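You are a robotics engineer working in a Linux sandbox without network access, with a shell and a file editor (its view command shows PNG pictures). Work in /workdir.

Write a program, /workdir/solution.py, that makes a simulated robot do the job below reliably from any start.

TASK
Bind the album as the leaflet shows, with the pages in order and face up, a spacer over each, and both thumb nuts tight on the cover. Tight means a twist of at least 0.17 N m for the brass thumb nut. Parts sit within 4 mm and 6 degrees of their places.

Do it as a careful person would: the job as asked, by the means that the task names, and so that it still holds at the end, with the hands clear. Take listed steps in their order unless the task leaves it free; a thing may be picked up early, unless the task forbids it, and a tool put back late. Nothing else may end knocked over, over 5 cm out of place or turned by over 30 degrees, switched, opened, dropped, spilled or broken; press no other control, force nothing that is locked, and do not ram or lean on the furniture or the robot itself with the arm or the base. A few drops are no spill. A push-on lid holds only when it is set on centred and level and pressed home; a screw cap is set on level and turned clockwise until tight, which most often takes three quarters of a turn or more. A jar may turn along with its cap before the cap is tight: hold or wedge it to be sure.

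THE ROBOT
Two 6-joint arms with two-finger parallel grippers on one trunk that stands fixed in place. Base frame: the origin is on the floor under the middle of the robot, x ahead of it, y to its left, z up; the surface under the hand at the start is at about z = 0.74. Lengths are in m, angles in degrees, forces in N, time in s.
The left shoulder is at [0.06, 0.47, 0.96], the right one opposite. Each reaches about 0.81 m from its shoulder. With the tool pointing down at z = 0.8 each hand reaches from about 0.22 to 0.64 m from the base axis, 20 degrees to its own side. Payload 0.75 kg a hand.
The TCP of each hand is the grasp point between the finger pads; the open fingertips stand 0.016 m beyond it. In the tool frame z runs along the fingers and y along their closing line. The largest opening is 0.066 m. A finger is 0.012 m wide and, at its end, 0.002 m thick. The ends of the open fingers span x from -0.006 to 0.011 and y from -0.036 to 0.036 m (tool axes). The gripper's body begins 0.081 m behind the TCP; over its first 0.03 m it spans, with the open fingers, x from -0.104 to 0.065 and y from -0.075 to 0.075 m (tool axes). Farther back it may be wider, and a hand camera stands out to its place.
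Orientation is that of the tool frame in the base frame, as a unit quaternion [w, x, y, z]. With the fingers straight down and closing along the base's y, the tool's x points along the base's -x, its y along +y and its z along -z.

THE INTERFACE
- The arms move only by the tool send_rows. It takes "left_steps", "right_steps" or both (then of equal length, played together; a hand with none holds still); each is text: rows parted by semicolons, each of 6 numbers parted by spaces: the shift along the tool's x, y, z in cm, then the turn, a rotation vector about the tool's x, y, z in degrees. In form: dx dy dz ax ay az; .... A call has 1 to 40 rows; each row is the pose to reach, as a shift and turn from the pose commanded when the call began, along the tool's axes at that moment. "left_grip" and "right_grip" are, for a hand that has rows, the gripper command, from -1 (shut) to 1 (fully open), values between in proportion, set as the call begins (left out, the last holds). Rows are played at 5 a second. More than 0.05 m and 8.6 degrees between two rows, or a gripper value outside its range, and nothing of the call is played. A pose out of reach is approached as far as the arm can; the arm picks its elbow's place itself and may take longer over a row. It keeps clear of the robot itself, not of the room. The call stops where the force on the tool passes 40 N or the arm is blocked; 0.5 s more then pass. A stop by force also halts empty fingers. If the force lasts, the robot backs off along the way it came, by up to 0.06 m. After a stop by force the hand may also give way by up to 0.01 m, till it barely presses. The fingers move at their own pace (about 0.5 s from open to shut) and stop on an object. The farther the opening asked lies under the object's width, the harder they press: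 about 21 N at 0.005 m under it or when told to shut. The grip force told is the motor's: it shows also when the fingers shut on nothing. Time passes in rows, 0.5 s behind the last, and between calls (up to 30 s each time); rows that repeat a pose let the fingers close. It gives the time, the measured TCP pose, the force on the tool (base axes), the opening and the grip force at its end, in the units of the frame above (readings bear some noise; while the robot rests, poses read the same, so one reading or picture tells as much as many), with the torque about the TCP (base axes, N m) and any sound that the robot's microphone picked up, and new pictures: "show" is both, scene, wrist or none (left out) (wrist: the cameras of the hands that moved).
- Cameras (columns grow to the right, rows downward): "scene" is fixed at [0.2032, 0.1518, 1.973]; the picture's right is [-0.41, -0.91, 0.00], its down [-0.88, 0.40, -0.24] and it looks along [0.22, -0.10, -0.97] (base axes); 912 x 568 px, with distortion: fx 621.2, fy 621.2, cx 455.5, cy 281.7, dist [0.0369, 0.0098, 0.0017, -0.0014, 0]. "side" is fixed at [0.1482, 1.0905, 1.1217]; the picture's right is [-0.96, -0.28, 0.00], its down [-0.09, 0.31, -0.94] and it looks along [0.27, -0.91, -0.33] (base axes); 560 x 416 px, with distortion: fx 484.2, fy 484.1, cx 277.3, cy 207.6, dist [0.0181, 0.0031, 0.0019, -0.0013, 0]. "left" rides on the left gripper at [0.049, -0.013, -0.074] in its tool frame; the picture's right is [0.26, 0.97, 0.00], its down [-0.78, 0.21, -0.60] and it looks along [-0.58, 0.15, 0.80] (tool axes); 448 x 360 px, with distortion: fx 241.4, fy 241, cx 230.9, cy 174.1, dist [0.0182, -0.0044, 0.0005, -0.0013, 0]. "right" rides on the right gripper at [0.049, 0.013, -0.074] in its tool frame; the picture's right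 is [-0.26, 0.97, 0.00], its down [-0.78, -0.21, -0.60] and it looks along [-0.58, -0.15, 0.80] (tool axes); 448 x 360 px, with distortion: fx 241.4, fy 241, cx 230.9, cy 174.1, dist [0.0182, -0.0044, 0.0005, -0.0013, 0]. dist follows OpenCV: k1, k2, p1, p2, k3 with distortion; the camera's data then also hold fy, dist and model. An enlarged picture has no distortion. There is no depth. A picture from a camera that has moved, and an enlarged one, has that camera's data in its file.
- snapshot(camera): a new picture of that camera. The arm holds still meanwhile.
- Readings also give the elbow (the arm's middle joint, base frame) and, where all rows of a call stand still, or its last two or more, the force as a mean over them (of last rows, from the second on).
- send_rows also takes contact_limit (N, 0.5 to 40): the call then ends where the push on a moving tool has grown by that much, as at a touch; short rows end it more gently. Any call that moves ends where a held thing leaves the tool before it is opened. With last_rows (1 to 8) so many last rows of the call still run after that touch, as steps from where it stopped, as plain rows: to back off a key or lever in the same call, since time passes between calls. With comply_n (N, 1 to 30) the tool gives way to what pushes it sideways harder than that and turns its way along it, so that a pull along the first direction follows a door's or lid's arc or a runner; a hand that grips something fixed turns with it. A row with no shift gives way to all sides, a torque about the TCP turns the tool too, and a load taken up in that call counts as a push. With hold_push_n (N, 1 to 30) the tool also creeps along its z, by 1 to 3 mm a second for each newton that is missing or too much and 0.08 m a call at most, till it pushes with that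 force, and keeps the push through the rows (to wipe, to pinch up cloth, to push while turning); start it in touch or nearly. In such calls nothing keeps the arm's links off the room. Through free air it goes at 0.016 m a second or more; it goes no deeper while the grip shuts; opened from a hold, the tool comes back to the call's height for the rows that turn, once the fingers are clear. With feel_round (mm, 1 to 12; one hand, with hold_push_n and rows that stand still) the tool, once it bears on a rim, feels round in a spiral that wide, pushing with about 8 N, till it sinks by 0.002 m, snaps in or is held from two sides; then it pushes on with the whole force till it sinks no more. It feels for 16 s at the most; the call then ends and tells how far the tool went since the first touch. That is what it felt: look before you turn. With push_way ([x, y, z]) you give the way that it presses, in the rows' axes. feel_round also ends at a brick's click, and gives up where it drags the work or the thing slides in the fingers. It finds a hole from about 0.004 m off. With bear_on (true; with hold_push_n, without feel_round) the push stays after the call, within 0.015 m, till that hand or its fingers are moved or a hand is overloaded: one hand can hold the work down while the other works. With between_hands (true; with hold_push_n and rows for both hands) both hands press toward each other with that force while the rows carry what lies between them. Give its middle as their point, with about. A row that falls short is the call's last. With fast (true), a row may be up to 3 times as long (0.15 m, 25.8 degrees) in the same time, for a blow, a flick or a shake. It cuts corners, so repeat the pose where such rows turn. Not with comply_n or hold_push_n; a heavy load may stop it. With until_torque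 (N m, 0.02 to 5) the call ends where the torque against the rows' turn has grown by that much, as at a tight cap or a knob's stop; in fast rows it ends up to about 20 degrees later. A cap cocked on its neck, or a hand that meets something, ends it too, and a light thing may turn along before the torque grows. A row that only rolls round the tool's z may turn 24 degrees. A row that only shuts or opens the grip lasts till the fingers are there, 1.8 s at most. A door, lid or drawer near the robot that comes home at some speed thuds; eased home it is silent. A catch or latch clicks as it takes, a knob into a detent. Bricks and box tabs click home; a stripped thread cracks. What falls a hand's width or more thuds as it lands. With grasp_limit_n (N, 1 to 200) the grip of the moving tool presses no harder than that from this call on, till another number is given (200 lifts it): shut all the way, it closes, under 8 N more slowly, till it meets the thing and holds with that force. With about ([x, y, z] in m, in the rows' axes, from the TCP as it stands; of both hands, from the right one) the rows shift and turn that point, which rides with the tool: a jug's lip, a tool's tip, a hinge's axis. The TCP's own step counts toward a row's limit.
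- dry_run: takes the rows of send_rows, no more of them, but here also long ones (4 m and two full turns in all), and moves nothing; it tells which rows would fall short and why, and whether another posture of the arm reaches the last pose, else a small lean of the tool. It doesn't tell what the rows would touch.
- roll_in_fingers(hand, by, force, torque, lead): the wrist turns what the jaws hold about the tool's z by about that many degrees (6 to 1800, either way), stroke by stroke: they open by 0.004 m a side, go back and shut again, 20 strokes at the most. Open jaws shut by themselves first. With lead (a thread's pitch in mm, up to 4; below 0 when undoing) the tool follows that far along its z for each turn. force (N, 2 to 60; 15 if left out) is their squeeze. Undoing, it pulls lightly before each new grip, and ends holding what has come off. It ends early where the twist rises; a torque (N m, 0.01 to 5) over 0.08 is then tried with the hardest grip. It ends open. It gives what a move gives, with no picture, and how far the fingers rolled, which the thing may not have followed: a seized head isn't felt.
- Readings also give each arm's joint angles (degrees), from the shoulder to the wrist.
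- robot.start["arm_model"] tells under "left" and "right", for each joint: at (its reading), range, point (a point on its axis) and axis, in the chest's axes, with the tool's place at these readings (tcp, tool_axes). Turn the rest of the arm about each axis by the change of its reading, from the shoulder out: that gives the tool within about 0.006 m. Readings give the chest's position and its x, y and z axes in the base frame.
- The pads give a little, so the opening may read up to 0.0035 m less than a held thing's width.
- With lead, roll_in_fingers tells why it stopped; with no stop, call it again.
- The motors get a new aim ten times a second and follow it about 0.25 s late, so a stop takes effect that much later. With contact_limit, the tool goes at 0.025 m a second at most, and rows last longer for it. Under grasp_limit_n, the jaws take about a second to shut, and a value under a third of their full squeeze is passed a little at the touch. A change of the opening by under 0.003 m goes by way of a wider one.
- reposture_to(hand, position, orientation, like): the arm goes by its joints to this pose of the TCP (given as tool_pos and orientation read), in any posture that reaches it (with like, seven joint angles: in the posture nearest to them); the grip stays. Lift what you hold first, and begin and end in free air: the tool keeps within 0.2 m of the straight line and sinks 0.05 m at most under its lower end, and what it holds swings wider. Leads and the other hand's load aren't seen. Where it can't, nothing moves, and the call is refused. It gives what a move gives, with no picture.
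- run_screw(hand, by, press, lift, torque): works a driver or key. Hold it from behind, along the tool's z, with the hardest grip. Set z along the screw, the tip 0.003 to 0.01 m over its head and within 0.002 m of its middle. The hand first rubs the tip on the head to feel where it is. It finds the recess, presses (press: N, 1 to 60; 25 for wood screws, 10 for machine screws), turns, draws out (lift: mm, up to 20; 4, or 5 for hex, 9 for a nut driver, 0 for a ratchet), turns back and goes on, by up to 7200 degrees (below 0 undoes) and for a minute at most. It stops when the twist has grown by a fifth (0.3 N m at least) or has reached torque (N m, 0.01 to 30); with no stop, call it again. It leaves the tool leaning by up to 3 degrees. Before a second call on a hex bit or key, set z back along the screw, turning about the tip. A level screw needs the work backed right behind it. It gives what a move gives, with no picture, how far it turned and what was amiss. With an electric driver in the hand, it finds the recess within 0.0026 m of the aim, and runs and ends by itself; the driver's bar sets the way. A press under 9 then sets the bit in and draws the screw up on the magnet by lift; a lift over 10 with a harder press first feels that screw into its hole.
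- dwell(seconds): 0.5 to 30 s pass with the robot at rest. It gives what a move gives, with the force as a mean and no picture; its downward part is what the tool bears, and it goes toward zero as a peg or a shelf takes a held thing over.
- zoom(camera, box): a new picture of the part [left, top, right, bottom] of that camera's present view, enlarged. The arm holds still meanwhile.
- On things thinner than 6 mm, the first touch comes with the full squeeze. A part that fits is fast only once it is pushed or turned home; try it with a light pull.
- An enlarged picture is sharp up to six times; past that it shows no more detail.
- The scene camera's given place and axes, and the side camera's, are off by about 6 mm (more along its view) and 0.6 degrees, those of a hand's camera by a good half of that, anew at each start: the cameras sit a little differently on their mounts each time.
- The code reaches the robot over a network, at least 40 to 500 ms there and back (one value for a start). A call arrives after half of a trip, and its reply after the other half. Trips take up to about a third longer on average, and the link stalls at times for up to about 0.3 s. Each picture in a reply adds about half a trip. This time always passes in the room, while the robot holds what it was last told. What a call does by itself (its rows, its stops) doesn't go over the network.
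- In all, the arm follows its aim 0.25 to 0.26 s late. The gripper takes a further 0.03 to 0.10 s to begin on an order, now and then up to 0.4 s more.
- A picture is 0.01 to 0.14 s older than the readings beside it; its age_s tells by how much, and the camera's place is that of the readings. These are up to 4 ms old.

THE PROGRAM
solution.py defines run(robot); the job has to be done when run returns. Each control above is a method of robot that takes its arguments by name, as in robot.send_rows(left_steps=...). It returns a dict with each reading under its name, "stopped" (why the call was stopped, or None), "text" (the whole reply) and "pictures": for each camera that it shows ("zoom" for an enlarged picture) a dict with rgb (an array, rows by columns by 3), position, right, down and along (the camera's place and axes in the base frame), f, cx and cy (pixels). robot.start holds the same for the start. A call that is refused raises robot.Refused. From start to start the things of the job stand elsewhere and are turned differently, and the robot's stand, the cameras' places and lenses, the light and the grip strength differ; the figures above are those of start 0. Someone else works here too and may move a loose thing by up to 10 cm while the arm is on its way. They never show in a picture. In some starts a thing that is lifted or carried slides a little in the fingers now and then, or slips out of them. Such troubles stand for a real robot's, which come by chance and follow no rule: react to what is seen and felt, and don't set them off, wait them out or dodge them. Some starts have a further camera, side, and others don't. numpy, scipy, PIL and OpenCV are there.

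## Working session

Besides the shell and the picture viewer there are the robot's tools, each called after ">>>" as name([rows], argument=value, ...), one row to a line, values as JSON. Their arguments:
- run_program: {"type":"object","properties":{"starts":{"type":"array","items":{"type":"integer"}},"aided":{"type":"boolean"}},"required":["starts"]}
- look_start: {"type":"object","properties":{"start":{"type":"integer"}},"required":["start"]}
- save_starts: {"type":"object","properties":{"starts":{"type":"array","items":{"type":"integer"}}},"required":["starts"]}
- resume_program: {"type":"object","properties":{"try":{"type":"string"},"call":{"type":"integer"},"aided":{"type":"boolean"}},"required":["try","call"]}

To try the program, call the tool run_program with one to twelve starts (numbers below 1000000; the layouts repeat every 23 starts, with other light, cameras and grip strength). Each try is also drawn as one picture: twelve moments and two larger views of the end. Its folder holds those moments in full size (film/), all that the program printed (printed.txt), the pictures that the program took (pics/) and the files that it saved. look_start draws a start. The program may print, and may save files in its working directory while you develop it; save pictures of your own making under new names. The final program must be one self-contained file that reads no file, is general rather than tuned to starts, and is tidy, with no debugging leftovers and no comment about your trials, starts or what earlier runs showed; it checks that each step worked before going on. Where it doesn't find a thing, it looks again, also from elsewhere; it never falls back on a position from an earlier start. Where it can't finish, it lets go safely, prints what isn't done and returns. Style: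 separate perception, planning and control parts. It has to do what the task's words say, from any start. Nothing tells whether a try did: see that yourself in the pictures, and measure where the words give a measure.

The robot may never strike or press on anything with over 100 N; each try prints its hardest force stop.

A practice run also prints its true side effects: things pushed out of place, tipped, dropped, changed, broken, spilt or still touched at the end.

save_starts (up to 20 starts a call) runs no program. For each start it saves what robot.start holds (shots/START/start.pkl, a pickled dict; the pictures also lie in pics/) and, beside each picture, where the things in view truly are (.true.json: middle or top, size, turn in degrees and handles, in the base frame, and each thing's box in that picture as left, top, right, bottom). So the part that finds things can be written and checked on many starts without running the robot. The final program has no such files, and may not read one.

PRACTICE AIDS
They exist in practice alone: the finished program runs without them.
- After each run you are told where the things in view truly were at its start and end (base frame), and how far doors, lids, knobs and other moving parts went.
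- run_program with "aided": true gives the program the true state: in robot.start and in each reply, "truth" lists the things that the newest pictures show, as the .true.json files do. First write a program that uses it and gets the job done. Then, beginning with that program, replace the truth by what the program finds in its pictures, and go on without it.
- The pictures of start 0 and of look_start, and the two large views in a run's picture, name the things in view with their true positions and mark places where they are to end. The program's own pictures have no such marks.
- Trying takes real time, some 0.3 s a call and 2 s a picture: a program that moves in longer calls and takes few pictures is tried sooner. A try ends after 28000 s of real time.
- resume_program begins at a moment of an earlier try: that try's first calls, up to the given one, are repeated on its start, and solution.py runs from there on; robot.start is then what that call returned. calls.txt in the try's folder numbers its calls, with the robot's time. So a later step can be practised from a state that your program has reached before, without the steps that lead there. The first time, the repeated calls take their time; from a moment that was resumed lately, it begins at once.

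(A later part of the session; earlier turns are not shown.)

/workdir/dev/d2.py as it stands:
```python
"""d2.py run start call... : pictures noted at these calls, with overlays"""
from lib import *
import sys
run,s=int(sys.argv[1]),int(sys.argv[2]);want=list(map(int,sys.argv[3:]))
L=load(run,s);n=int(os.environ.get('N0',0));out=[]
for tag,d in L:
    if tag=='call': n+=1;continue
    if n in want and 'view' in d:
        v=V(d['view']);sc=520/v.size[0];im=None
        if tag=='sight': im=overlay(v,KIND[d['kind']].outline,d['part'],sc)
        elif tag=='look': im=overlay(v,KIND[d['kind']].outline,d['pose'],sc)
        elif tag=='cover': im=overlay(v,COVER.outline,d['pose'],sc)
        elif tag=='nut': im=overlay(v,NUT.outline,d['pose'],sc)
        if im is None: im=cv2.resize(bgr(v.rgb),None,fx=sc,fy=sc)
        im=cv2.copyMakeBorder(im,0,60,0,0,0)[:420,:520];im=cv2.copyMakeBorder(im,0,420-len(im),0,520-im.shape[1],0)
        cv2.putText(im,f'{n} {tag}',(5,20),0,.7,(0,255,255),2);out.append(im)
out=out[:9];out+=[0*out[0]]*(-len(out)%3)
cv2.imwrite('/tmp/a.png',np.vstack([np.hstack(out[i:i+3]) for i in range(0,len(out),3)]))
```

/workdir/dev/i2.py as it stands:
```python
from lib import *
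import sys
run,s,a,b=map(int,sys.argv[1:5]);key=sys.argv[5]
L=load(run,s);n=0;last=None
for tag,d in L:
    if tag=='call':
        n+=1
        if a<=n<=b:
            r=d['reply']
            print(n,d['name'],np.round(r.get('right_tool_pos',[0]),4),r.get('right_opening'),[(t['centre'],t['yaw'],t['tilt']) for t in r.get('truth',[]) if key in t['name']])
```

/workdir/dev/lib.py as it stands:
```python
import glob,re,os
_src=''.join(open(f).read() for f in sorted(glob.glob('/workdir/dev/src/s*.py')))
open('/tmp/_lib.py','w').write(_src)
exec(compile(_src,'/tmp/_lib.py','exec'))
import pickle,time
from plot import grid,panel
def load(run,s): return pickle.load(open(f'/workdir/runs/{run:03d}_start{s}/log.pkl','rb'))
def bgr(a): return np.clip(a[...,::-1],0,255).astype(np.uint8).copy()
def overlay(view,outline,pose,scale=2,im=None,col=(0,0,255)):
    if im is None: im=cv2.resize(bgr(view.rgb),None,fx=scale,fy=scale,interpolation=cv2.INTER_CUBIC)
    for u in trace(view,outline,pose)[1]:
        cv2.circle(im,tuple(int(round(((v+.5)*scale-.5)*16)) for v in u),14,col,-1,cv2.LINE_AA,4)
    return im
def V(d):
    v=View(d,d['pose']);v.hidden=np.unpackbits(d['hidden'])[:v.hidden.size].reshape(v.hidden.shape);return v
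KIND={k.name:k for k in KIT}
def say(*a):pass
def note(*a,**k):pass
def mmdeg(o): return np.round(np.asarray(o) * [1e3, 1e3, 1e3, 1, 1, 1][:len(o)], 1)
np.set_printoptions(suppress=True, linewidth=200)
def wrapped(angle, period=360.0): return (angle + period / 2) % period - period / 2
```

```bash
cd /workdir/dev; awk -F'[][]' '$2>=340 && $2<=402' ../runs/056_start216/say.txt | grep -v settle | cut -c1-190; python i2.py 56 216 352 400 nut | cut -c1-150 | grep -v "\[\]" | awk 'NR%2==0' | tail -14; python d2.py 56 216 549 550 555 564 565 575
```

```text
[340] sight spacer share 0.92 0.79 rel [-0.2 -0.5 60.6  0.  -0.2  0.3] surprise [-0.2 -0.1  0.1 -0.  -0.   0.1] album [-0.  -0.  -0.  -0.1]
[342] sight spacer share 0.97 0.78 rel [-0.8  0.8 44.8  0.   0.2  0.2] surprise [ 0.5 -1.4  0.   0.   0.1  0.3] album [ 1.5  0.6  0.2 -0.3]
[346] sight spacer share 0.96 0.78 rel [-0.4  0.7 39.7  0.  -0.1  0.4] surprise [-0.4  0.7 -0.3  0.  -0.1  0.4] album [ 0.6  0.2  0.3 -0.2]
[346] CHECKPOINT threading the pink page
[350] map album 0.77 [-2.6 -1.3  0.   0.   0.  -0.3]
[350] map 5 of 5 []
[350] move pink page left tilt -26  [0.609 0.247] -> (array([0.483, 0.008]), -105)
[351] look left pink page grid True quality 1.83 moved [ 2.  -1.   0.3 -0.1  0.1  0. ] err [-2.   1.6 -1.5 -0.1]
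[352] look left pink page grid True quality 1.77 moved [ 0.2  0.2  0.   0.1 -0.1  0.1] err [-2.5  1.5 -1.5 -0. ]
[354] grasp off [ 0.6  0.8  0.8  0.1 -0.1 -0.2]
[355] closed 0.0304 33.7 off [ 2.1 -0.8  1.3 -0.3 -0.5  0.2]
[357] placed 0.0304 [ 0.1 -0.9 -0.8 -0.  -0.  -0.1]
[359] move pink page right tilt 0  [ 0.465 -0.059] -> None
[363] look right pink page grid True quality 1.88 moved [-3.3  0.7  0.3 -0.1 -0.  -0.5] err [-0.9 -1.3  1.1  0.1]
[364] look right pink page grid True quality 1.80 moved [ 0.   0.7 -0.1  0.1 -0.   0.1] err [-0.9 -1.3  1.   0.1]
[366] grasp off [-1.2 -0.8  0.1 -0.1  0.1  0. ]
[367] closed 0.0304 33.1 off [-0.4 -0.2  0.3 -0.1  0.1  0.1]
[370] post True [-6.2  0.8 -1.7  0.6] [-0.5  0.4 -0.4 -0.  -0.1  0.1]
[371] sight pink page share 0.98 0.77 rel [-1.6 -0.4 85.9 -0.3  0.4  0.1] surprise [-1.2 -0.2 -1.9 -0.2  0.3  0.3] album [ 0.1 -1.1 -0.2 -0.1]
[373] sight pink page share 0.96 0.78 rel [-1.9  0.7 81.1  0.1  0.1  0.2] surprise [-1.1  1.5  3.2  0.3  0.1 -0. ] album [-0.  -0.1 -0.1 -0. ]
[377] sight pink page share 0.95 0.78 rel [-0.9 -0.5 68.3  0.1 -0.   0.1] surprise [-0.6 -0.1  0.2 -0.   0.1  0. ] album [-0.2 -0.1 -0.1 -0. ]
[379] sight pink page share 0.91 0.76 rel [-1.1 -0.5 67.5  0.4  2.8 -0.2] surprise [ 0.   0.1  4.8  0.4  2.9 -0.2] album [ 0.1 -0.1  0.   0.2]
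[379] SWEEP [-1.  -0.5]
[381] sight pink page share 0.95 0.76 rel [-0.8  0.2 63.6  2.5  1.6 -0.1] surprise [ 0.1  0.8  1.5  2.2  1.1 -0.2] album [-0.2  0.2  0.2  0.1]
[381] SWEEP [-0.7  0.2]
[383] sight pink page share 0.95 0.75 rel [-0.8 -0.1 62.8  0.6  0.4  0. ] surprise [-1.1  1.3  0.6  0.3 -0.  -0.2] album [-1.7 -1.  -0.2  0.3]
[387] sight pink page share 0.92 0.82 rel [-0.8 -0.1 49.5 -0.2  0.6 -0.2] surprise [-0.8 -0.1  0.5 -0.2  0.6 -0.2] album [-0.7 -0.8  0.   0.3]
[387] CHECKPOINT threading the spacer
[391] map album 0.87 [-2.6 -0.   0.   0.   0.  -0.2]
[391] map 4 of 4 []
[391] move spacer right tilt 33 rough [ 0.683 -0.121] -> (array([ 0.42 , -0.558]), -90)
[393] look right spacer grid True quality 1.72 moved [-0.8 -0.5  0.1 -0.   0.  -0. ] err [-2.  -0.1  1.5  0.6]
[394] look right spacer grid True quality 1.78 moved [-0.4  0.6  0.3  0.   0.   0. ] err [-2.1 -0.2  1.3  0.4]
[396] grasp off [-0.3 -1.   1.7 -0.  -0.2 -0. ]
[398] closed 0.0214 31.9 off [ 1.7  0.4  1.4  0.  -0.5 -0.2]
[400] placed 0.0214 [-1.9 -0.2 -1.7  0.2  0.5  0.2]
[402] move spacer right tilt 0  [ 0.419 -0.556] -> None
373 zoom [0] None [([0.359, -0.049, 0.746], 4.0, 0), ([0.553, -0.338, 0.746], 99.0, 0)]
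375 send_rows [ 0.4237 -0.2884  0.8344] 0.0304 [([0.359, -0.049, 0.746], 4.0, 0), ([0.553, -0.338, 0.746], 99.0, 0)]
377 zoom [0] None [([0.359, -0.049, 0.746], 4.0, 0), ([0.553, -0.338, 0.746], 99.0, 0)]
379 zoom [0] None [([0.359, -0.049, 0.746], 4.0, 0), ([0.553, -0.338, 0.746], 99.0, 0)]
381 zoom [0] None [([0.359, -0.049, 0.746], 4.0, 0), ([0.553, -0.338, 0.746], 99.0, 0)]
383 zoom [0] None [([0.359, -0.049, 0.746], 4.0, 0), ([0.553, -0.338, 0.746], 99.0, 0)]
385 send_rows [ 0.4225 -0.2891  0.8075] 0.0492 [([0.359, -0.049, 0.746], 4.0, 0), ([0.553, -0.338, 0.746], 99.0, 0)]
387 zoom [0] None [([0.359, -0.049, 0.746], 4.0, 0), ([0.553, -0.338, 0.746], 99.0, 0)]
389 send_rows [ 0.1211 -0.784   0.9844] 0.066 [([0.359, -0.049, 0.746], 4.0, 0), ([0.553, -0.338, 0.746], 99.0, 0)]
391 snapshot [0] None [([0.359, -0.049, 0.746], 4.0, 0), ([0.553, -0.338, 0.746], 99.0, 0)]
393 send_rows [ 0.6268 -0.1844  0.8236] 0.066 [([0.359, -0.049, 0.746], 4.0, 0), ([0.553, -0.338, 0.746], 99.0, 0)]
395 send_rows [ 0.6487 -0.161   0.7711] 0.04 [([0.359, -0.049, 0.746], 4.0, 0), ([0.553, -0.338, 0.746], 99.0, 0)]
397 send_rows [ 0.6558 -0.1519  0.7582] 0.022 [([0.359, -0.049, 0.746], 4.0, 0), ([0.553, -0.338, 0.746], 99.0, 0)]
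399 send_rows [ 0.4623 -0.5571  0.7764] 0.0214 [([0.359, -0.049, 0.746], 4.0, 0), ([0.483, -0.399, 0.751], 123.0, 90)]
```

View /tmp/a.png

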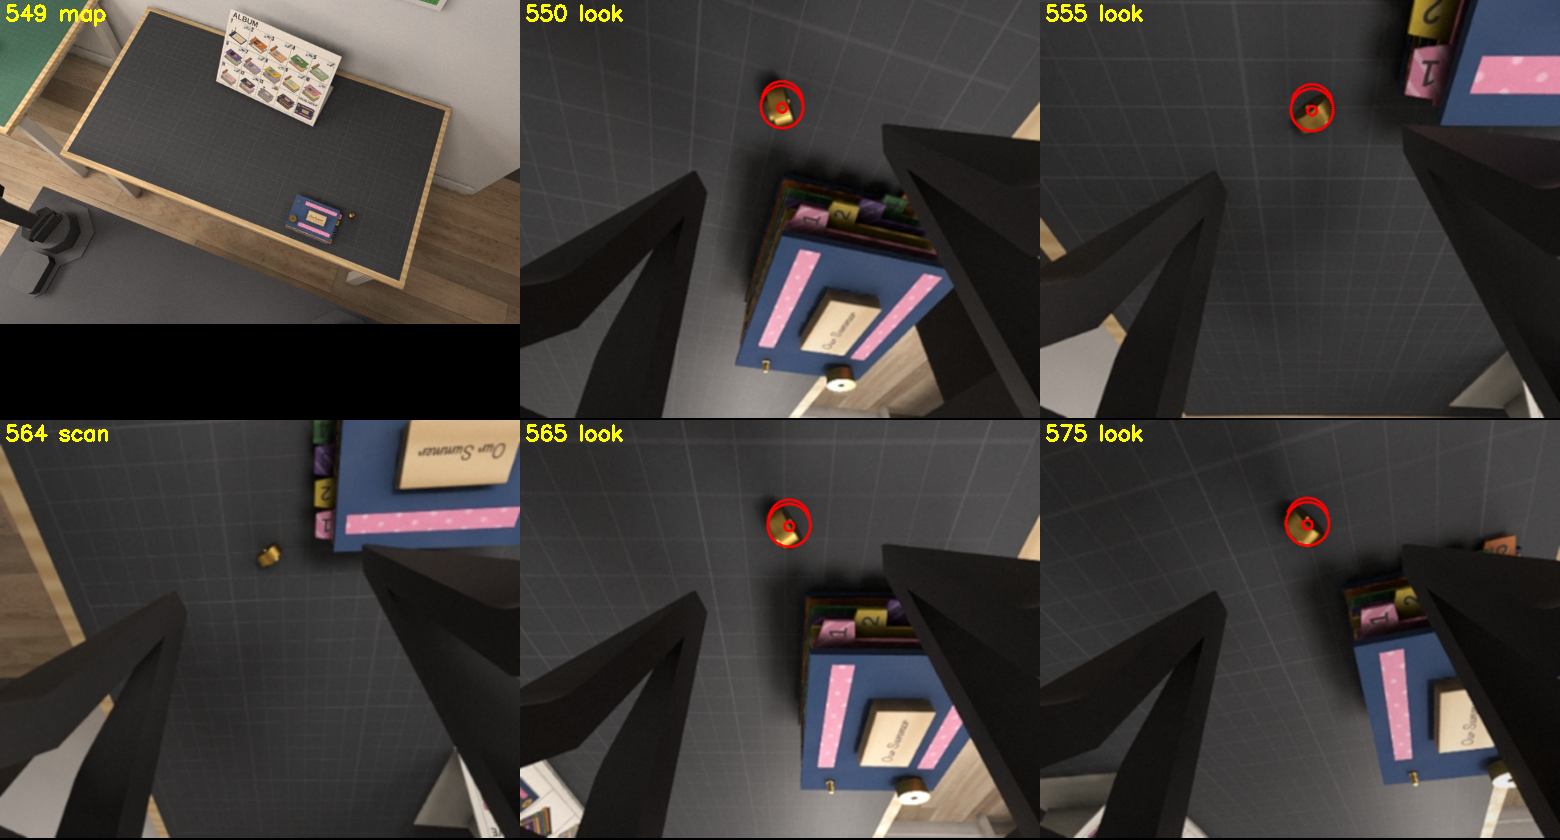

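```bash
cd /workdir; ls dev dev/src dev/old; wc -l dev/src/*; cp dev/old/final_054.py solution.py; cat dev/build.sh dev/final.sh
```

```text
dev:
a12.py
a13.py
a14.py
a15.py
a16.py
a17.py
a18.py
a19.py
a20.py
a21.py
a22.py
a23.py
b1.py
b2.py
b3.py
b4.py
b5.py
b6.py
b7.py
b8.py
b9.py
build.sh
c1.py
c2.py
c3.py
d1.py
d2.py
d3.py
d4.py
d5.py
d6.py
d7.py
d8.py
d9.py
devlog.py
e1.py
e2.py
e3.py
e4.py
e5.py
e6.py
e7.py
e8.py
e9.py
ed.py
explib.py
f1.py
f2.py
f3.py
f4.py
f5.py
final.sh
g1.py
g2.py
g3.py
g4.py
g5.py
g6.py
g7.py
g8.py
g9.py
gridlib.py
h1.py
i1.py
i2.py
i3.py
i4.py
layouts.py
lib.py
old
plot.py
simplan.py
src
unused.py
x1.py
x10.py
x11.py
x12.py
x13.py
x14.py
x15.py
x2.py
x3.py
x4.py
x5.py
x6.py
x7.py
x8.py
x9.py

dev/old:
final_046.py
final_054.py
src_039
src_041
src_043
src_048
src_053
src_054
src_a

dev/src:
s0_base.py
s1_parts.py
s2_vision.py
s3_find.py
s3x_sight.py
s4_plan.py
s5_arm.py
s6_job.py
s7_bind.py
s8_nuts.py
s9_main.py
   217 dev/src/s0_base.py
   176 dev/src/s1_parts.py
   245 dev/src/s2_vision.py
   204 dev/src/s3_find.py
   162 dev/src/s3x_sight.py
   341 dev/src/s4_plan.py
   185 dev/src/s5_arm.py
   308 dev/src/s6_job.py
   201 dev/src/s7_bind.py
   182 dev/src/s8_nuts.py
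    44 dev/src/s9_main.py
  2265 total
#!/bin/bash
cd /workdir && LC_ALL=C && cat $(ls dev/src/s*.py) dev/devlog.py dev/$1 > solution.py && python -c "import solution" && (python -m pyflakes solution.py 2>/dev/null | grep -v redefinition | head)
#!/bin/bash
cd /workdir && LC_ALL=C && cat $(ls dev/src/s*.py) | grep -v '# DEV$' > solution.py && python -c "import solution" && python dev/unused.py
```

```bash
cd /workdir; cat dev/src/s4_plan.py dev/src/s5_arm.py
```

```text
# =============================================================================
# Planning: grasps and reach
# =============================================================================

WORKER, WATCHER = "right", "left"
LINKAGES = {side: Linkage(side) for side in (WORKER, WATCHER)}
WIDEST = 66 * MM
OVER_TABLE, OVER_POSTS = 0.04, 0.098
GRIPPER = np.array([[x, y, z] for x in (-0.107, 0.065) for y in (-0.075, 0.075) for z in (-0.097, -0.14)]
                   + [[0, y, 0] for y in (-0.04, 0.04)])
WRIST = np.array([[x, y, -0.097] for x in (-0.045, 0.05) for y in (-0.03, 0.03)]
                 + [[0, -0.075, -0.097], [0, 0.075, -0.097], [-0.06, 0, -0.17]])
BODY_FRONT, BODY_TOP = 0.195, 0.935
TIPPING = [shift(x, 0, z) @ DOWN for x, z in ((0.026, 0.045), (0.026, 0.017), (-0.008, 0.017), (-0.008, 0.045))]


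class Grasp:
    """A way to hold a part: the hand's pose in the part's frame, before and after the fingers shut."""

    def __init__(self, kind, grip, flip, tilt):
        point, way, self.width = grip
        self.tilt = tilt
        self.opening = min(WIDEST, self.width + (30 if kind is BACK else 18) * MM)
        lift = (0.7 + 3.3 * abs(np.sin(np.radians(tilt)))) * MM
        centring = shift(x=TIP[0, 3] if kind is NUT else 0)
        self.reach, self.hold = (shift(*point + lift * UP) @ turn(z=angle - 90 + flip) @ turn(y=tilt) @ DOWN @ centring
                                 for angle in (way, 0 if kind is SPACER else way))
        self.rough = kind is SPACER and (way != 0 or point.any())
        self.cost = (tilt / 20) ** 2 + abs(tilt) / 20
        if kind is SPACER:
            self.cost += abs(way) / 10 + (way / 25) ** 2 + (point[1] / 0.025) ** 2
        elif kind is not NUT:
            self.cost += 0.5 * abs(np.sin(np.radians(way)))


@functools.cache
def grasps_of(kind):
    return [Grasp(kind, grip, flip, tilt) for grip in kind.grips for flip in (0, 180)
            for tilt in (0, -10, 10, -18, 18, -26, 26, -33, 33, -40, -46)]


SLANTED = [Grasp(NUT, (0 * UP, way, 24 * MM), 0, 36) for way in range(90, 450, 15)]


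def strain(side, hands, leeway=0.0):
    """How awkward it is to work at hand poses; infinite where, with a leeway in degrees, they are out of reach."""
    linkage = LINKAGES[side]
    q = linkage.joints(hands)
    slack = np.minimum(linkage.slack(q), linkage.slack(linkage.joints(raised(hands, OVER_POSTS))) + 4) - 6
    cost = (2 / (1 + np.maximum(slack, 0) / 4) + (np.maximum(46 - q[..., 2], 0) / 6) ** 2
            + 4 * np.maximum(-slack, 0) + abs(q[..., 3]) / 60 + abs(q[..., 5]) / 200)
    return np.where(slack > -leeway, cost, np.inf)


def binding_grasps(kind, album):
    """The grasps with which the worker can bring a part to its place, and their costs, best first."""
    steepest = {BACK: 40, NUT: 0}.get(kind, 10)
    grasps = [grasp for grasp in grasps_of(kind) if abs(grasp.tilt) <= steepest and not grasp.rough]
    costs = strain(WORKER, raised(album, 0.01) @ np.array([grasp.hold for grasp in grasps]))
    ways = [(cost + 2 * grasp.cost, grasp) for cost, grasp in zip(costs, grasps) if cost < np.inf]
    return sorted(ways, key=lambda way: way[0])


def berth(side):
    """Where a hand waits, out of the scene camera's and the other arm's way."""
    outward = -LINKAGES[side].mirror
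    return shift(0.12, 0.78 * outward, 0.97) @ turn(z=80 * outward) @ DOWN


def overlook(side, point):
    """A hand's pose for looking down on a point of the table."""
    shoulder = LINKAGES[side].shoulder[:2]
    x, y = point[:2] - shoulder
    return (flat(*shoulder, np.degrees(np.arctan2(y, x)), TABLE + 0.17)
            @ shift(np.clip(np.hypot(x, y) - 0.06, 0.2, 0.46)) @ turn(y=8) @ DOWN)


def scan_points():
    """Hands, and points for them to look at, that cover the table."""
    return [(side, np.array([x, y * linkage.mirror])) for side, linkage in LINKAGES.items()
            for x, y in ((0.25, -0.14), (0.35, -0.06), (0.44, -0.2), (0.51, -0.38), (0.52, -0.51), (0.31, -0.4))]


def watch_pose(album):
    """Where the watching hand holds its camera to see the posts from the spine's side, and the cost."""
    linkage = LINKAGES[WATCHER]
    sight = shift(0, 0, POST_TOP - 0.012)
    camera = turn(y=90 + 35) @ shift(z=-0.28) @ turn(y=17) @ turn(z=14.85) @ shift(-0.0464, 0.013, 0.0896)
    offsets = np.array([0, -10, 10, -20, 20, -30, 30])
    hands = np.array([album @ sight @ turn(z=angle) @ camera for angle in offsets])
    slack = linkage.slack(linkage.joints(hands)) - 8
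    cost = np.where(slack > 0, 2 / (1 + np.maximum(slack, 0) / 4), 100 - slack) + (offsets / 20) ** 2
    return hands[cost.argmin()], cost.min()


# =============================================================================
# Planning: room on the table
# =============================================================================

Move = collections.namedtuple("Move", "thing side grasp pose")


def points_on(thing, sunk=0.0):
    """Points on the rim of a thing, sunk by some depth, on its ornament and along the posts of the back."""
    kind = thing.kind
    rim = Outline().loop(kind.body / MM, (thing.top - sunk) / MM, 6).rows[:, :3]
    ornament = kind.outline.rows[kind.outline.rows[:, 2] > kind.thickness + MM, :3]
    posts = [[0, y * MM, z] for y in POSTS for z in np.arange(0.02, POST_TOP + 0.005, 0.008) if kind is BACK]
    return carry(thing.pose, np.r_[rim, ornament, np.reshape(posts, (-1, 3))])


def touches(hand, opening, points, margin):
    """Whether the gripper comes near any of some points."""
    x, y, z = carry(inverse(hand), points).T
    depth = -z
    fingers = ((depth > -MM) & (depth < 0.1) & (abs(y) < opening / 2 + 3 * MM + np.minimum(0.6 * depth, 0.028) + margin)
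               & (x > -6 * MM - 0.37 * np.minimum(depth, 0.062) - margin)
               & (x < 6 * MM + 0.22 * np.minimum(depth, 0.05) + margin))
    body = (depth > 0.088 - margin) & (x > -0.107 - margin) & (x < 0.065 + margin) & (abs(y) < 0.075 + margin)
    return (fingers | body).any()


def gaps_to(polygon, kind, poses):
    """How far a part at each pose stays from a convex polygon."""
    def beyond(convex, points):
        normals, offsets = sides_of(convex)
        return ((points[..., :2] @ normals.T).min(1) - offsets).max(1)

    body = box(*np.c_[kind.body.min(0), kind.body.max(0)].ravel())
    ours = np.c_[body, np.zeros(4), np.ones(4)] @ poses.transpose(0, 2, 1)
    theirs = (polygon - poses[:, None, :2, 3]) @ poses[:, :2, :2]
    return np.maximum(beyond(polygon, ours), beyond(body, theirs))


def spread_out(values, slope):
    """The least sequence over the values that changes by no more than a slope, with a step to spare."""
    index = np.arange(len(values))
    apart = np.maximum(abs(index - index[:, None]) - 1, 0)
    return np.maximum((np.array(values) - slope * apart).max(1), 0)


class Planner:
    """Chooses what to move next, how and where, among the things on the table."""

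    CLEARING, REGRASP, HANDOVER = 9.0, 12.0, 30.0
    MARGINS = 5 * MM, 0.0, -5 * MM

    def __init__(self, table):
        self.table = table
        self.things, self.album = [], None
        self.mishaps = collections.Counter()
        self.margin = self.MARGINS[0]
        sites = np.array([flat(table.near + x, y, yaw) for x in np.arange(0.07, 0.24, 0.01)
                          for y in np.arange(-0.25, -0.139, 0.01) for yaw in (-90, -80, -70, -60)])
        reach = length(sites[:, :2, 3] - LINKAGES[WORKER].shoulder[:2])
        costs = ((reach - 0.45) / 0.04) ** 2 + ((sites[:, 1, 3] + 0.21) / 0.04) ** 2 + [watch_pose(s)[1] for s in sites]
        fit = costs < costs.min() + 5
        self.sites, self.site_costs = sites[fit], costs[fit]

    @property
    def standing(self):
        """Everything on the table."""
        return self.things + ([self.album] if self.album else [])

    @property
    def site(self):
        return self.album.pose if self.album else self.sites[self.site_costs.argmin()]

    def leaflet_gap(self, points):
        """How far some points stay in front of the leaflet, which leans back."""
        return distance_to(self.table.leaflet, points - np.outer(points[:, 2] - TABLE, [0.45, 0, 0])).min()

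    def in_the_way(self, hand, grasp, thing, clouds):
        """The things that the gripper meets at a pose, or None if it meets what cannot be moved."""
        wrist = carry(hand, np.r_[WRIST, WRIST - 0.04 * UP])
        other_post = [[0, -grasp.hold[1, 3], z] for z in np.arange(0.02, POST_TOP + 0.005, 0.008)]
        if (self.leaflet_gap(carry(hand, GRIPPER)) < 8 * MM
                or ((wrist[:, 0] < BODY_FRONT) & (wrist[:, 2] < BODY_TOP)).any()
                or thing.kind is BACK and touches(grasp.hold, grasp.opening, other_post, self.MARGINS[0])):
            return None
        return [other for other, cloud in clouds.items()
                if other is not thing and touches(hand, grasp.opening, cloud, self.margin)]

    def ways_to_pick(self, side, thing, ways, fixed, leeway=0.0):
        """Of some grasps with costs, those with which an arm can take a thing: (cost, grasp, things in the way)."""
        clouds = {other: points_on(other, 12 * MM * thing.fallen)
                  for other in self.standing if length(other.middle - thing.middle) < 0.3}
        hands = thing.pose @ np.reshape([grasp.reach for _, grasp in ways], (-1, 4, 4))
        found = []
        for (cost, grasp), hand, effort in zip(ways, hands, strain(side, hands, leeway)):
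            others = self.in_the_way(hand, grasp, thing, clouds) if effort < np.inf else None
            if others is not None and not any(other in fixed for other in others):
                cost += effort + 3 * self.mishaps[grasp] + self.CLEARING * len(others)
                found.append((cost, grasp, [] if thing.fallen else others))
        return sorted(found, key=lambda way: way[0])

    def spots(self, kind):
        """Poses all over the near part of the table."""
        xs = self.table.near + np.arange(0.03, 0.42, 0.015)
        ys = np.arange(self.table.right + 0.03, self.table.left - 0.03, 0.02)
        turns = np.array([turn(z=yaw) @ shift(*-kind.middle) for yaw in range(0, 360, 30 if kind is NUT else 15)])
        return (np.array([shift(x, y, TABLE) for x in xs for y in ys])[:, None] @ turns).reshape(-1, 4, 4)

    def outlook(self, kind, poses, soon):
        """How much work is left for a part that lies at each pose; unless wanted soon, it leaves the middle free."""
        middles = poses[:, :2, :3] @ kind.middle + poses[:, :2, 3]
        outward = middles - LINKAGES[WORKER].shoulder[:2]
        cost = self.HANDOVER + 20 * length(outward)
        near = length(outward) < 0.7
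        stretched = poses[near]
        stretched[:, :2, 3] += 0.012 * unit(outward[near])
        plain = [(self.REGRASP + grasp.cost, grasp) for grasp in grasps_of(kind)
                 if grasp.tilt in (0, -18, 18) and not grasp.rough]
        for ways in (binding_grasps(kind, self.site), plain):
            for extra, grasp in ways[::len(ways) // 16 + 1]:
                cost[near] = np.minimum(cost[near], extra + strain(WORKER, stretched @ grasp.hold))
        nearest = np.min([length(middles - linkage.shoulder[:2]) for linkage in LINKAGES.values()], axis=0)
        cost += 150 * np.maximum(nearest - 0.58, 0)
        return cost + (0 if soon else 5) * ((abs(middles[:, 1]) < 0.16) & (middles[:, 0] < 0.52))

    def best_hop(self, thing, poses, costs, fixed, may_clear):
        """The cheapest pick and place to one of some poses, and the things to clear away first."""
        kind = thing.kind
        room = (30 if kind is NUT else 20) * MM
        corners = np.c_[kind.body, 0 * kind.body[:, 0], 1 + 0 * kind.body[:, 0]] @ poses.transpose(0, 2, 1)
        free = self.table.holds(corners, 0.025 if kind in (NUT, SPACER) else 0.004).all(1)
        for polygon in [self.table.leaflet] + [other.footprint for other in fixed]:
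            free &= gaps_to(polygon, kind, poses) > room + 15 * MM
        poses, costs = poses[free], costs[free]
        others = [other for other in self.things if other is not thing and other not in fixed]
        gaps = np.reshape([gaps_to(other.footprint, kind, poses) - room - (10 * MM if other.kind is NUT else 0)
                           for other in others], (len(others), len(poses))).T
        clearing = self.CLEARING if may_clear and not thing.fallen else np.inf
        costs = (costs + length(poses[:, :2, 3] - thing.pose[:2, 3])
                 + np.where(gaps < 0, clearing, np.exp(-abs(gaps) / 0.015)).sum(1))
        options = []
        for side, linkage in LINKAGES.items():
            reach = length(poses[:, :2, :3] @ kind.middle + poses[:, :2, 3] - linkage.shoulder[:2])
            rough_costs = costs + 60 * np.maximum(reach - 0.56, 0)
            spots = np.argsort(rough_costs)[:2500]
            spots = spots[rough_costs[spots] < np.inf]
            ways = [(grasp.cost, grasp) for grasp in grasps_of(kind)]
            for cost, grasp, met in self.ways_to_pick(side, thing, ways, fixed if may_clear else self.standing, 4)[:24]:
                totals = cost + costs[spots] + strain(side, poses[spots] @ grasp.hold)
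                options += [(totals[i], side, grasp, spots[i], met)
                            for i in np.argsort(totals)[:20] if totals[i] < np.inf]
        clouds = {other: points_on(other) for other in self.standing}
        for _, side, grasp, spot, met in sorted(options, key=lambda option: option[0]):
            cleared = met + [other for other, gap in zip(others, gaps[spot]) if gap < 0 and other not in met]
            met = self.in_the_way(poses[spot] @ grasp.hold, grasp, thing, clouds)
            if met is not None and all(other in cleared for other in met):
                return Move(thing, side, grasp, poses[spot]), cleared
        return None, []

    def first_move(self, thing, poses=None, costs=None, fixed=(), depth=0):
        """The first move on a thing's way to a better pose: its own, or that of a thing in the way."""
        if poses is None:
            poses = self.spots(thing.kind)
            costs = self.outlook(thing.kind, poses, soon=depth == 0)
        fixed = list(fixed) + ([self.album] if self.album else [])
        for _ in range(4):
            move, others = self.best_hop(thing, poses, costs, fixed, may_clear=depth < 2)
            if not others:
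                return move
            kept = fixed + [thing, Thing(thing.kind, move.pose)]
            moves = [self.first_move(other, fixed=kept, depth=depth + 1) for other in others]
            if all(moves):
                return moves[0]
            fixed += [other for other, move in zip(others, moves) if move is None]
        return None

    def direct_move(self, kind):
        """The pick, with no pose to place at, that takes a part of a kind straight to the posts, if there is one."""
        ways = [(cost, Move(thing, WORKER, grasp, None)) for thing in self.things if thing.kind is kind is not BACK
                for cost, grasp, _ in self.ways_to_pick(WORKER, thing, binding_grasps(kind, self.site), self.standing)]
        return min(ways, key=lambda way: way[0])[1] if ways else None

    def rescue(self):
        """A move that takes a fallen thing off what it lies on, if there is one."""
        return next(filter(None, (self.first_move(thing) for thing in self.things if thing.fallen)), None)

    def next_move(self, kind):
        """The next move on the way of the back to its site, or of another kind to the posts; a tight one at need."""
        things = sorted((thing for thing in self.things if thing.kind is kind),
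                        key=lambda thing: length(thing.middle - LINKAGES[WORKER].shoulder))
        try:
            for margin in self.MARGINS:
                self.margin = margin
                to_site = (self.first_move(thing, self.sites, self.site_costs) for thing in things if kind is BACK)
                for move in itertools.chain([self.direct_move(kind)], to_site, map(self.first_move, things)):
                    if move:
                        return move
        finally:
            self.margin = self.MARGINS[0]
        raise Trouble(f"no {kind.name} can be reached")

    def upending_move(self, nut):
        """A move that stands a nut on its rim, and the spot, whose x points away from the nut's upper face."""
        picks = self.ways_to_pick(WORKER, nut, [(0, grasp) for grasp in SLANTED], self.standing)
        on_rim = shift(z=NUT.radius) @ turn(y=-88) @ shift(z=-4.5 * MM) @ SLANTED[0].hold
        hands = [on_rim, *TIPPING]
        spots = self.spots(NUT)
        others = [other for other in self.standing if other is not nut]
        polygons = [self.table.leaflet] + [other.footprint for other in others]
        room = np.min([gaps_to(polygon, NUT, spots) for polygon in polygons], 0)
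        costs = sum(strain(WORKER, spots @ hand) for hand in hands) + 100 * np.maximum(0.1 - room, 0)
        fit = (costs < np.inf) & (room > 0.04) & self.table.holds(spots[:, :2, 3], 0.08)
        clouds = {other: points_on(other) for other in others}
        for spot in spots[fit][np.argsort(costs[fit])]:
            if picks and all(self.in_the_way(spot @ hand, SLANTED[0], nut, clouds) == [] for hand in hands):
                return Move(nut, WORKER, picks[0][1], spot @ on_rim @ inverse(picks[0][1].hold)), spot
        raise Trouble("there is no room to turn the nut over")

    def is_site(self, move):
        return move.thing.kind is BACK and (self.sites == move.pose).all((1, 2)).any()

    def route(self, side, start, goal, load=None):
        """Hand poses from one pose to another: low over the table, clear of the posts and the leaflet.

        load holds the corners of a held part, in the hand's frame.
        """
        shape = GRIPPER if load is None else np.r_[GRIPPER, load]
        height = OVER_POSTS if load is None else OVER_TABLE + 0.1 * length(load).max()

        def lowest(pose):
            return carry(pose, shape)[:, 2].min() - TABLE

        def lift(pose):
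            points = carry(pose, shape)
            low = points[points[:, 2] < TABLE + OVER_POSTS, :2]
            tall = [thing for thing in self.standing if thing.kind is BACK and not thing.held]
            near = len(low) and any(gaps_to(np.r_[low, low + MM], BACK, thing.pose[None]) < 0.04 for thing in tall)
            return OVER_POSTS - lowest(pose) if near else 0.0

        poses = LINKAGES[side].swing(*(raised(pose, max(0.0, height - lowest(pose))) for pose in (start, goal)))
        pulls = spread_out([0.025 - self.leaflet_gap(carry(pose, shape)) for pose in poses], 0.02)
        drawn_back = [shift(x=-pull) @ pose for pull, pose in zip(pulls, poses)]
        lifts = spread_out([lift(pose) for pose in drawn_back], 0.025)
        return [raised(poses[0], lifts[0]), *map(raised, drawn_back, lifts), raised(poses[-1], lifts[-1]), goal]


# =============================================================================
# Control: one arm
# =============================================================================

class Stopped(Trouble):
    """A call ended before its last row."""


class Arm:
    """Moves one hand to true poses, against sag, friction and reading errors."""

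    def __init__(self, robot, side):
        self.robot, self.side = robot, side
        self.linkage = LINKAGES[side]
        self.reply = robot.start
        self.command = self.reading
        self.error = np.zeros(6)
        self.errors = []
        self.trim = np.zeros(6)
        self.mount = (shift(*-place_of(TIP)) @ shift(0.049, 0.013 * self.linkage.mirror, -0.0736)
                      @ turn(z=90 + 14.85 * self.linkage.mirror) @ turn(x=-36.65))

    def read(self, name):
        return self.reply[f"{self.side}_{name}"]

    @property
    def reading(self):
        w, x, y, z = self.read("orientation")
        pose = shift(*self.read("tool_pos"))
        pose[:3, :3] = Rotation.from_quat([x, y, z, w]).as_matrix()
        return pose @ TIP

    @property
    def q(self):
        return self.linkage.joints(self.reading)

    @property
    def pose(self):
        """Where the hand truly is, as far as known."""
        return displaced(self.reading, self.error)

    def joints_at(self, pose):
        """The joint readings at a true pose."""
        return self.linkage.joints(displaced(pose, -self.error))

    def expect_error(self, pose):
        """The reading error to expect at a pose, from the nearest postures seen."""
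        if not self.errors:
            return np.zeros(6)
        postures, errors = map(np.array, zip(*self.errors))
        distance = length((postures - self.linkage.joints(pose)) * [1, 1, 1, 1, 1, 0.15])
        weight = np.linspace(1, 2, len(errors)) / (distance + 3) ** 4
        return weight @ errors / (weight.sum() + 1 / 60 ** 4)

    def send(self, commands, grip=None, **options):
        """Plays a list of commanded poses."""
        if "show" in options:
            commands = commands + commands[-1:]
        if grip is not None:
            options[f"{self.side}_grip"] = float(np.clip(2 * grip / WIDEST - 1, -1, 1))
        for first in range(0, len(commands), 40):
            batch = commands[first:first + 40]
            steps = [TIP @ inverse(self.command) @ pose @ inverse(TIP) for pose in batch]
            rows = [np.r_[100 * place_of(step), turn_of(step)] for step in steps]
            text = "; ".join(" ".join(f"{value:.4f}" for value in row) for row in rows)
            self.reply = self.robot.send_rows(**{f"{self.side}_steps": text}, **options)
            self.command = batch[-1]
            why = self.reply["stopped"] or "out of reach" in self.reply["text"] and "sent out of reach"
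            if why:
                say("stopped", self.side, why, [l[-100:] for l in self.reply["text"].split("\n") if "out of reach" in l])  # DEV
                self.command = self.aim_for(self.pose, self.q)
                raise Stopped(f"the {self.side} arm was {why}")

    def aim_for(self, pose, start):
        """The command that brings the joints from start to rest at a true pose."""
        q = self.joints_at(pose)
        least, most = self.linkage.play(q)
        way = np.clip((q - start) / 0.25, -1, 1)
        return self.linkage.hand(q - (least + most) / 2 + way * (most - least) / 2)

    @staticmethod
    def line(start, end, step):
        change = offset(start, end)
        rows = int(max(length(change[:3]) / step, length(change[3:]) / 8.3)) + 1
        return [displaced(start, change * (row + 1) / rows) for row in range(rows)]

    def move(self, *poses, step=0.03, far=False, **options):
        """Goes through true poses on straight lines; if far, the reading error changes on the way."""
        commands, q = [self.command], self.q
        for pose in poses:
            if far:
                self.error = self.expect_error(pose)
            commands += self.line(commands[-1], self.aim_for(pose, q), step)
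            q = self.joints_at(pose)
        self.send(commands[1:], **options)
        if length(place_of(self.pose) - place_of(poses[-1])) > 0.03:
            raise Trouble(f"the {self.side} arm fell short")

    def aim_from_above(self, pose):
        """Joint angles at a true pose, the aims that bring them there while sinking, and a run-up to these."""
        q, below = self.joints_at(pose), self.joints_at(raised(pose, -0.01))
        least, most = self.linkage.play(q)
        way = np.where((below - q) * [0, 1, 1, 0, 1, 0] < 0, -1, 1)
        aim = q - np.where(way > 0, least, most) + self.trim
        return q, aim, aim - way * (most - least + 0.5)

    def settle(self, pose, learning=0.4, **options):
        """Sinks to a true pose, each joint always coming from the same side, and learns from the miss."""
        q, aim, run_up = self.aim_from_above(pose)
        command, run_up = self.linkage.hand(aim), raised(self.linkage.hand(run_up), 3 * MM)
        self.send(self.line(self.command, run_up, 0.02) + [run_up] + self.line(run_up, command, 0.005) + [command],
                  **options)
        self.trim = np.clip(self.trim + learning * np.clip(q - self.q, -1, 1), -2, 2)

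    def line_up(self, pose, points, tolerance):
        """Settles until some points, given at the pose, lie well over their places."""
        for attempt in range(12):
            self.settle(pose)
            miss = carry(self.pose @ inverse(pose), points) - points
            say("  settle", np.round(miss * 1e3, 2).tolist())  # DEV
            if length(miss * [1, 1, 0.3]).max() < tolerance * (1 + attempt / 12):
                break

    def sink(self, start, end, step=0.004):
        """Goes on from one true pose to a lower one, with the joints loaded as they are."""
        aim = self.linkage.joints(self.command) + self.aim_from_above(end)[1] - self.aim_from_above(start)[1]
        commands = self.line(self.command, self.linkage.hand(aim), step)
        self.send(commands + commands[-1:])

    def bear_down(self, force):
        """Presses on what the hand holds or touches; a force of 0 eases off."""
        aim = self.linkage.joints(self.aim_for(self.pose, self.q)) + self.linkage.lead_for(self.q, force)
        commands = self.line(self.command, self.linkage.hand(aim), 0.015)
        self.send(commands + commands[-1:])

    def roll(self, end, step, **options):
        """Turns the last joint alone to an angle; tells whether a rising torque ended that."""
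        angle = end - self.q[5]
        angles = np.linspace(0, angle, int(abs(angle) / step) + 2)[1:]
        try:
            self.send([rolled(self.command, part) for part in angles], **options)
        except Stopped as stop:
            if "torque" not in str(stop):
                raise
            return True
        return False

    def reposture(self, pose):
        """Goes to a pose by the joints; this also tells the commanded pose anew."""
        tool = pose @ inverse(TIP)
        x, y, z, w = Rotation.from_matrix(tool[:3, :3]).as_quat()
        self.reply = self.robot.reposture_to(hand=self.side, position=place_of(tool).tolist(),
                                             orientation=[float(v) for v in (w, x, y, z)])
        self.command = pose
        self.error = self.expect_error(pose)

    def set_grip(self, opening, rows=3):
        self.send([self.command] * rows, grip=opening)

    def shut_gently(self):
        """Lets the fingers turn what they meet into line, without the force to squeeze it out, and then grips."""
        try:
            self.send([self.command], grip=0.0, grasp_limit_n=4)
        finally:
            self.send([self.command] * 3, grip=0.0, grasp_limit_n=200)

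    def view(self, box=None):
        """The hand camera's newest view, or a part of it enlarged, with the fingers masked."""
        reply = self.robot.zoom(camera=self.side, box=box) if box else self.reply
        view = View(reply["pictures"]["zoom" if box else self.side], self.pose @ self.mount)
        for side in (1, -1):
            view.hide(carry(self.pose, finger_corners(self.read("opening"), side)))
        return view

    def take_bearings(self):
        """Corrects the hand's turn and height by the mat's grid in the newest picture; gives the view."""
        view = self.view()
        camera = pose_from_grid(view)
        if camera is not None and (abs(offset(view.pose, camera)) < [1, 1, 12 * MM, 10, 10, 10]).all():
            self.error = offset(self.reading, camera @ inverse(self.mount)) * [0, 0, 1, 1, 1, 1]
            self.errors.append((self.q, self.error))
            view.pose, view.levelled = self.pose @ self.mount, True
        return view
```

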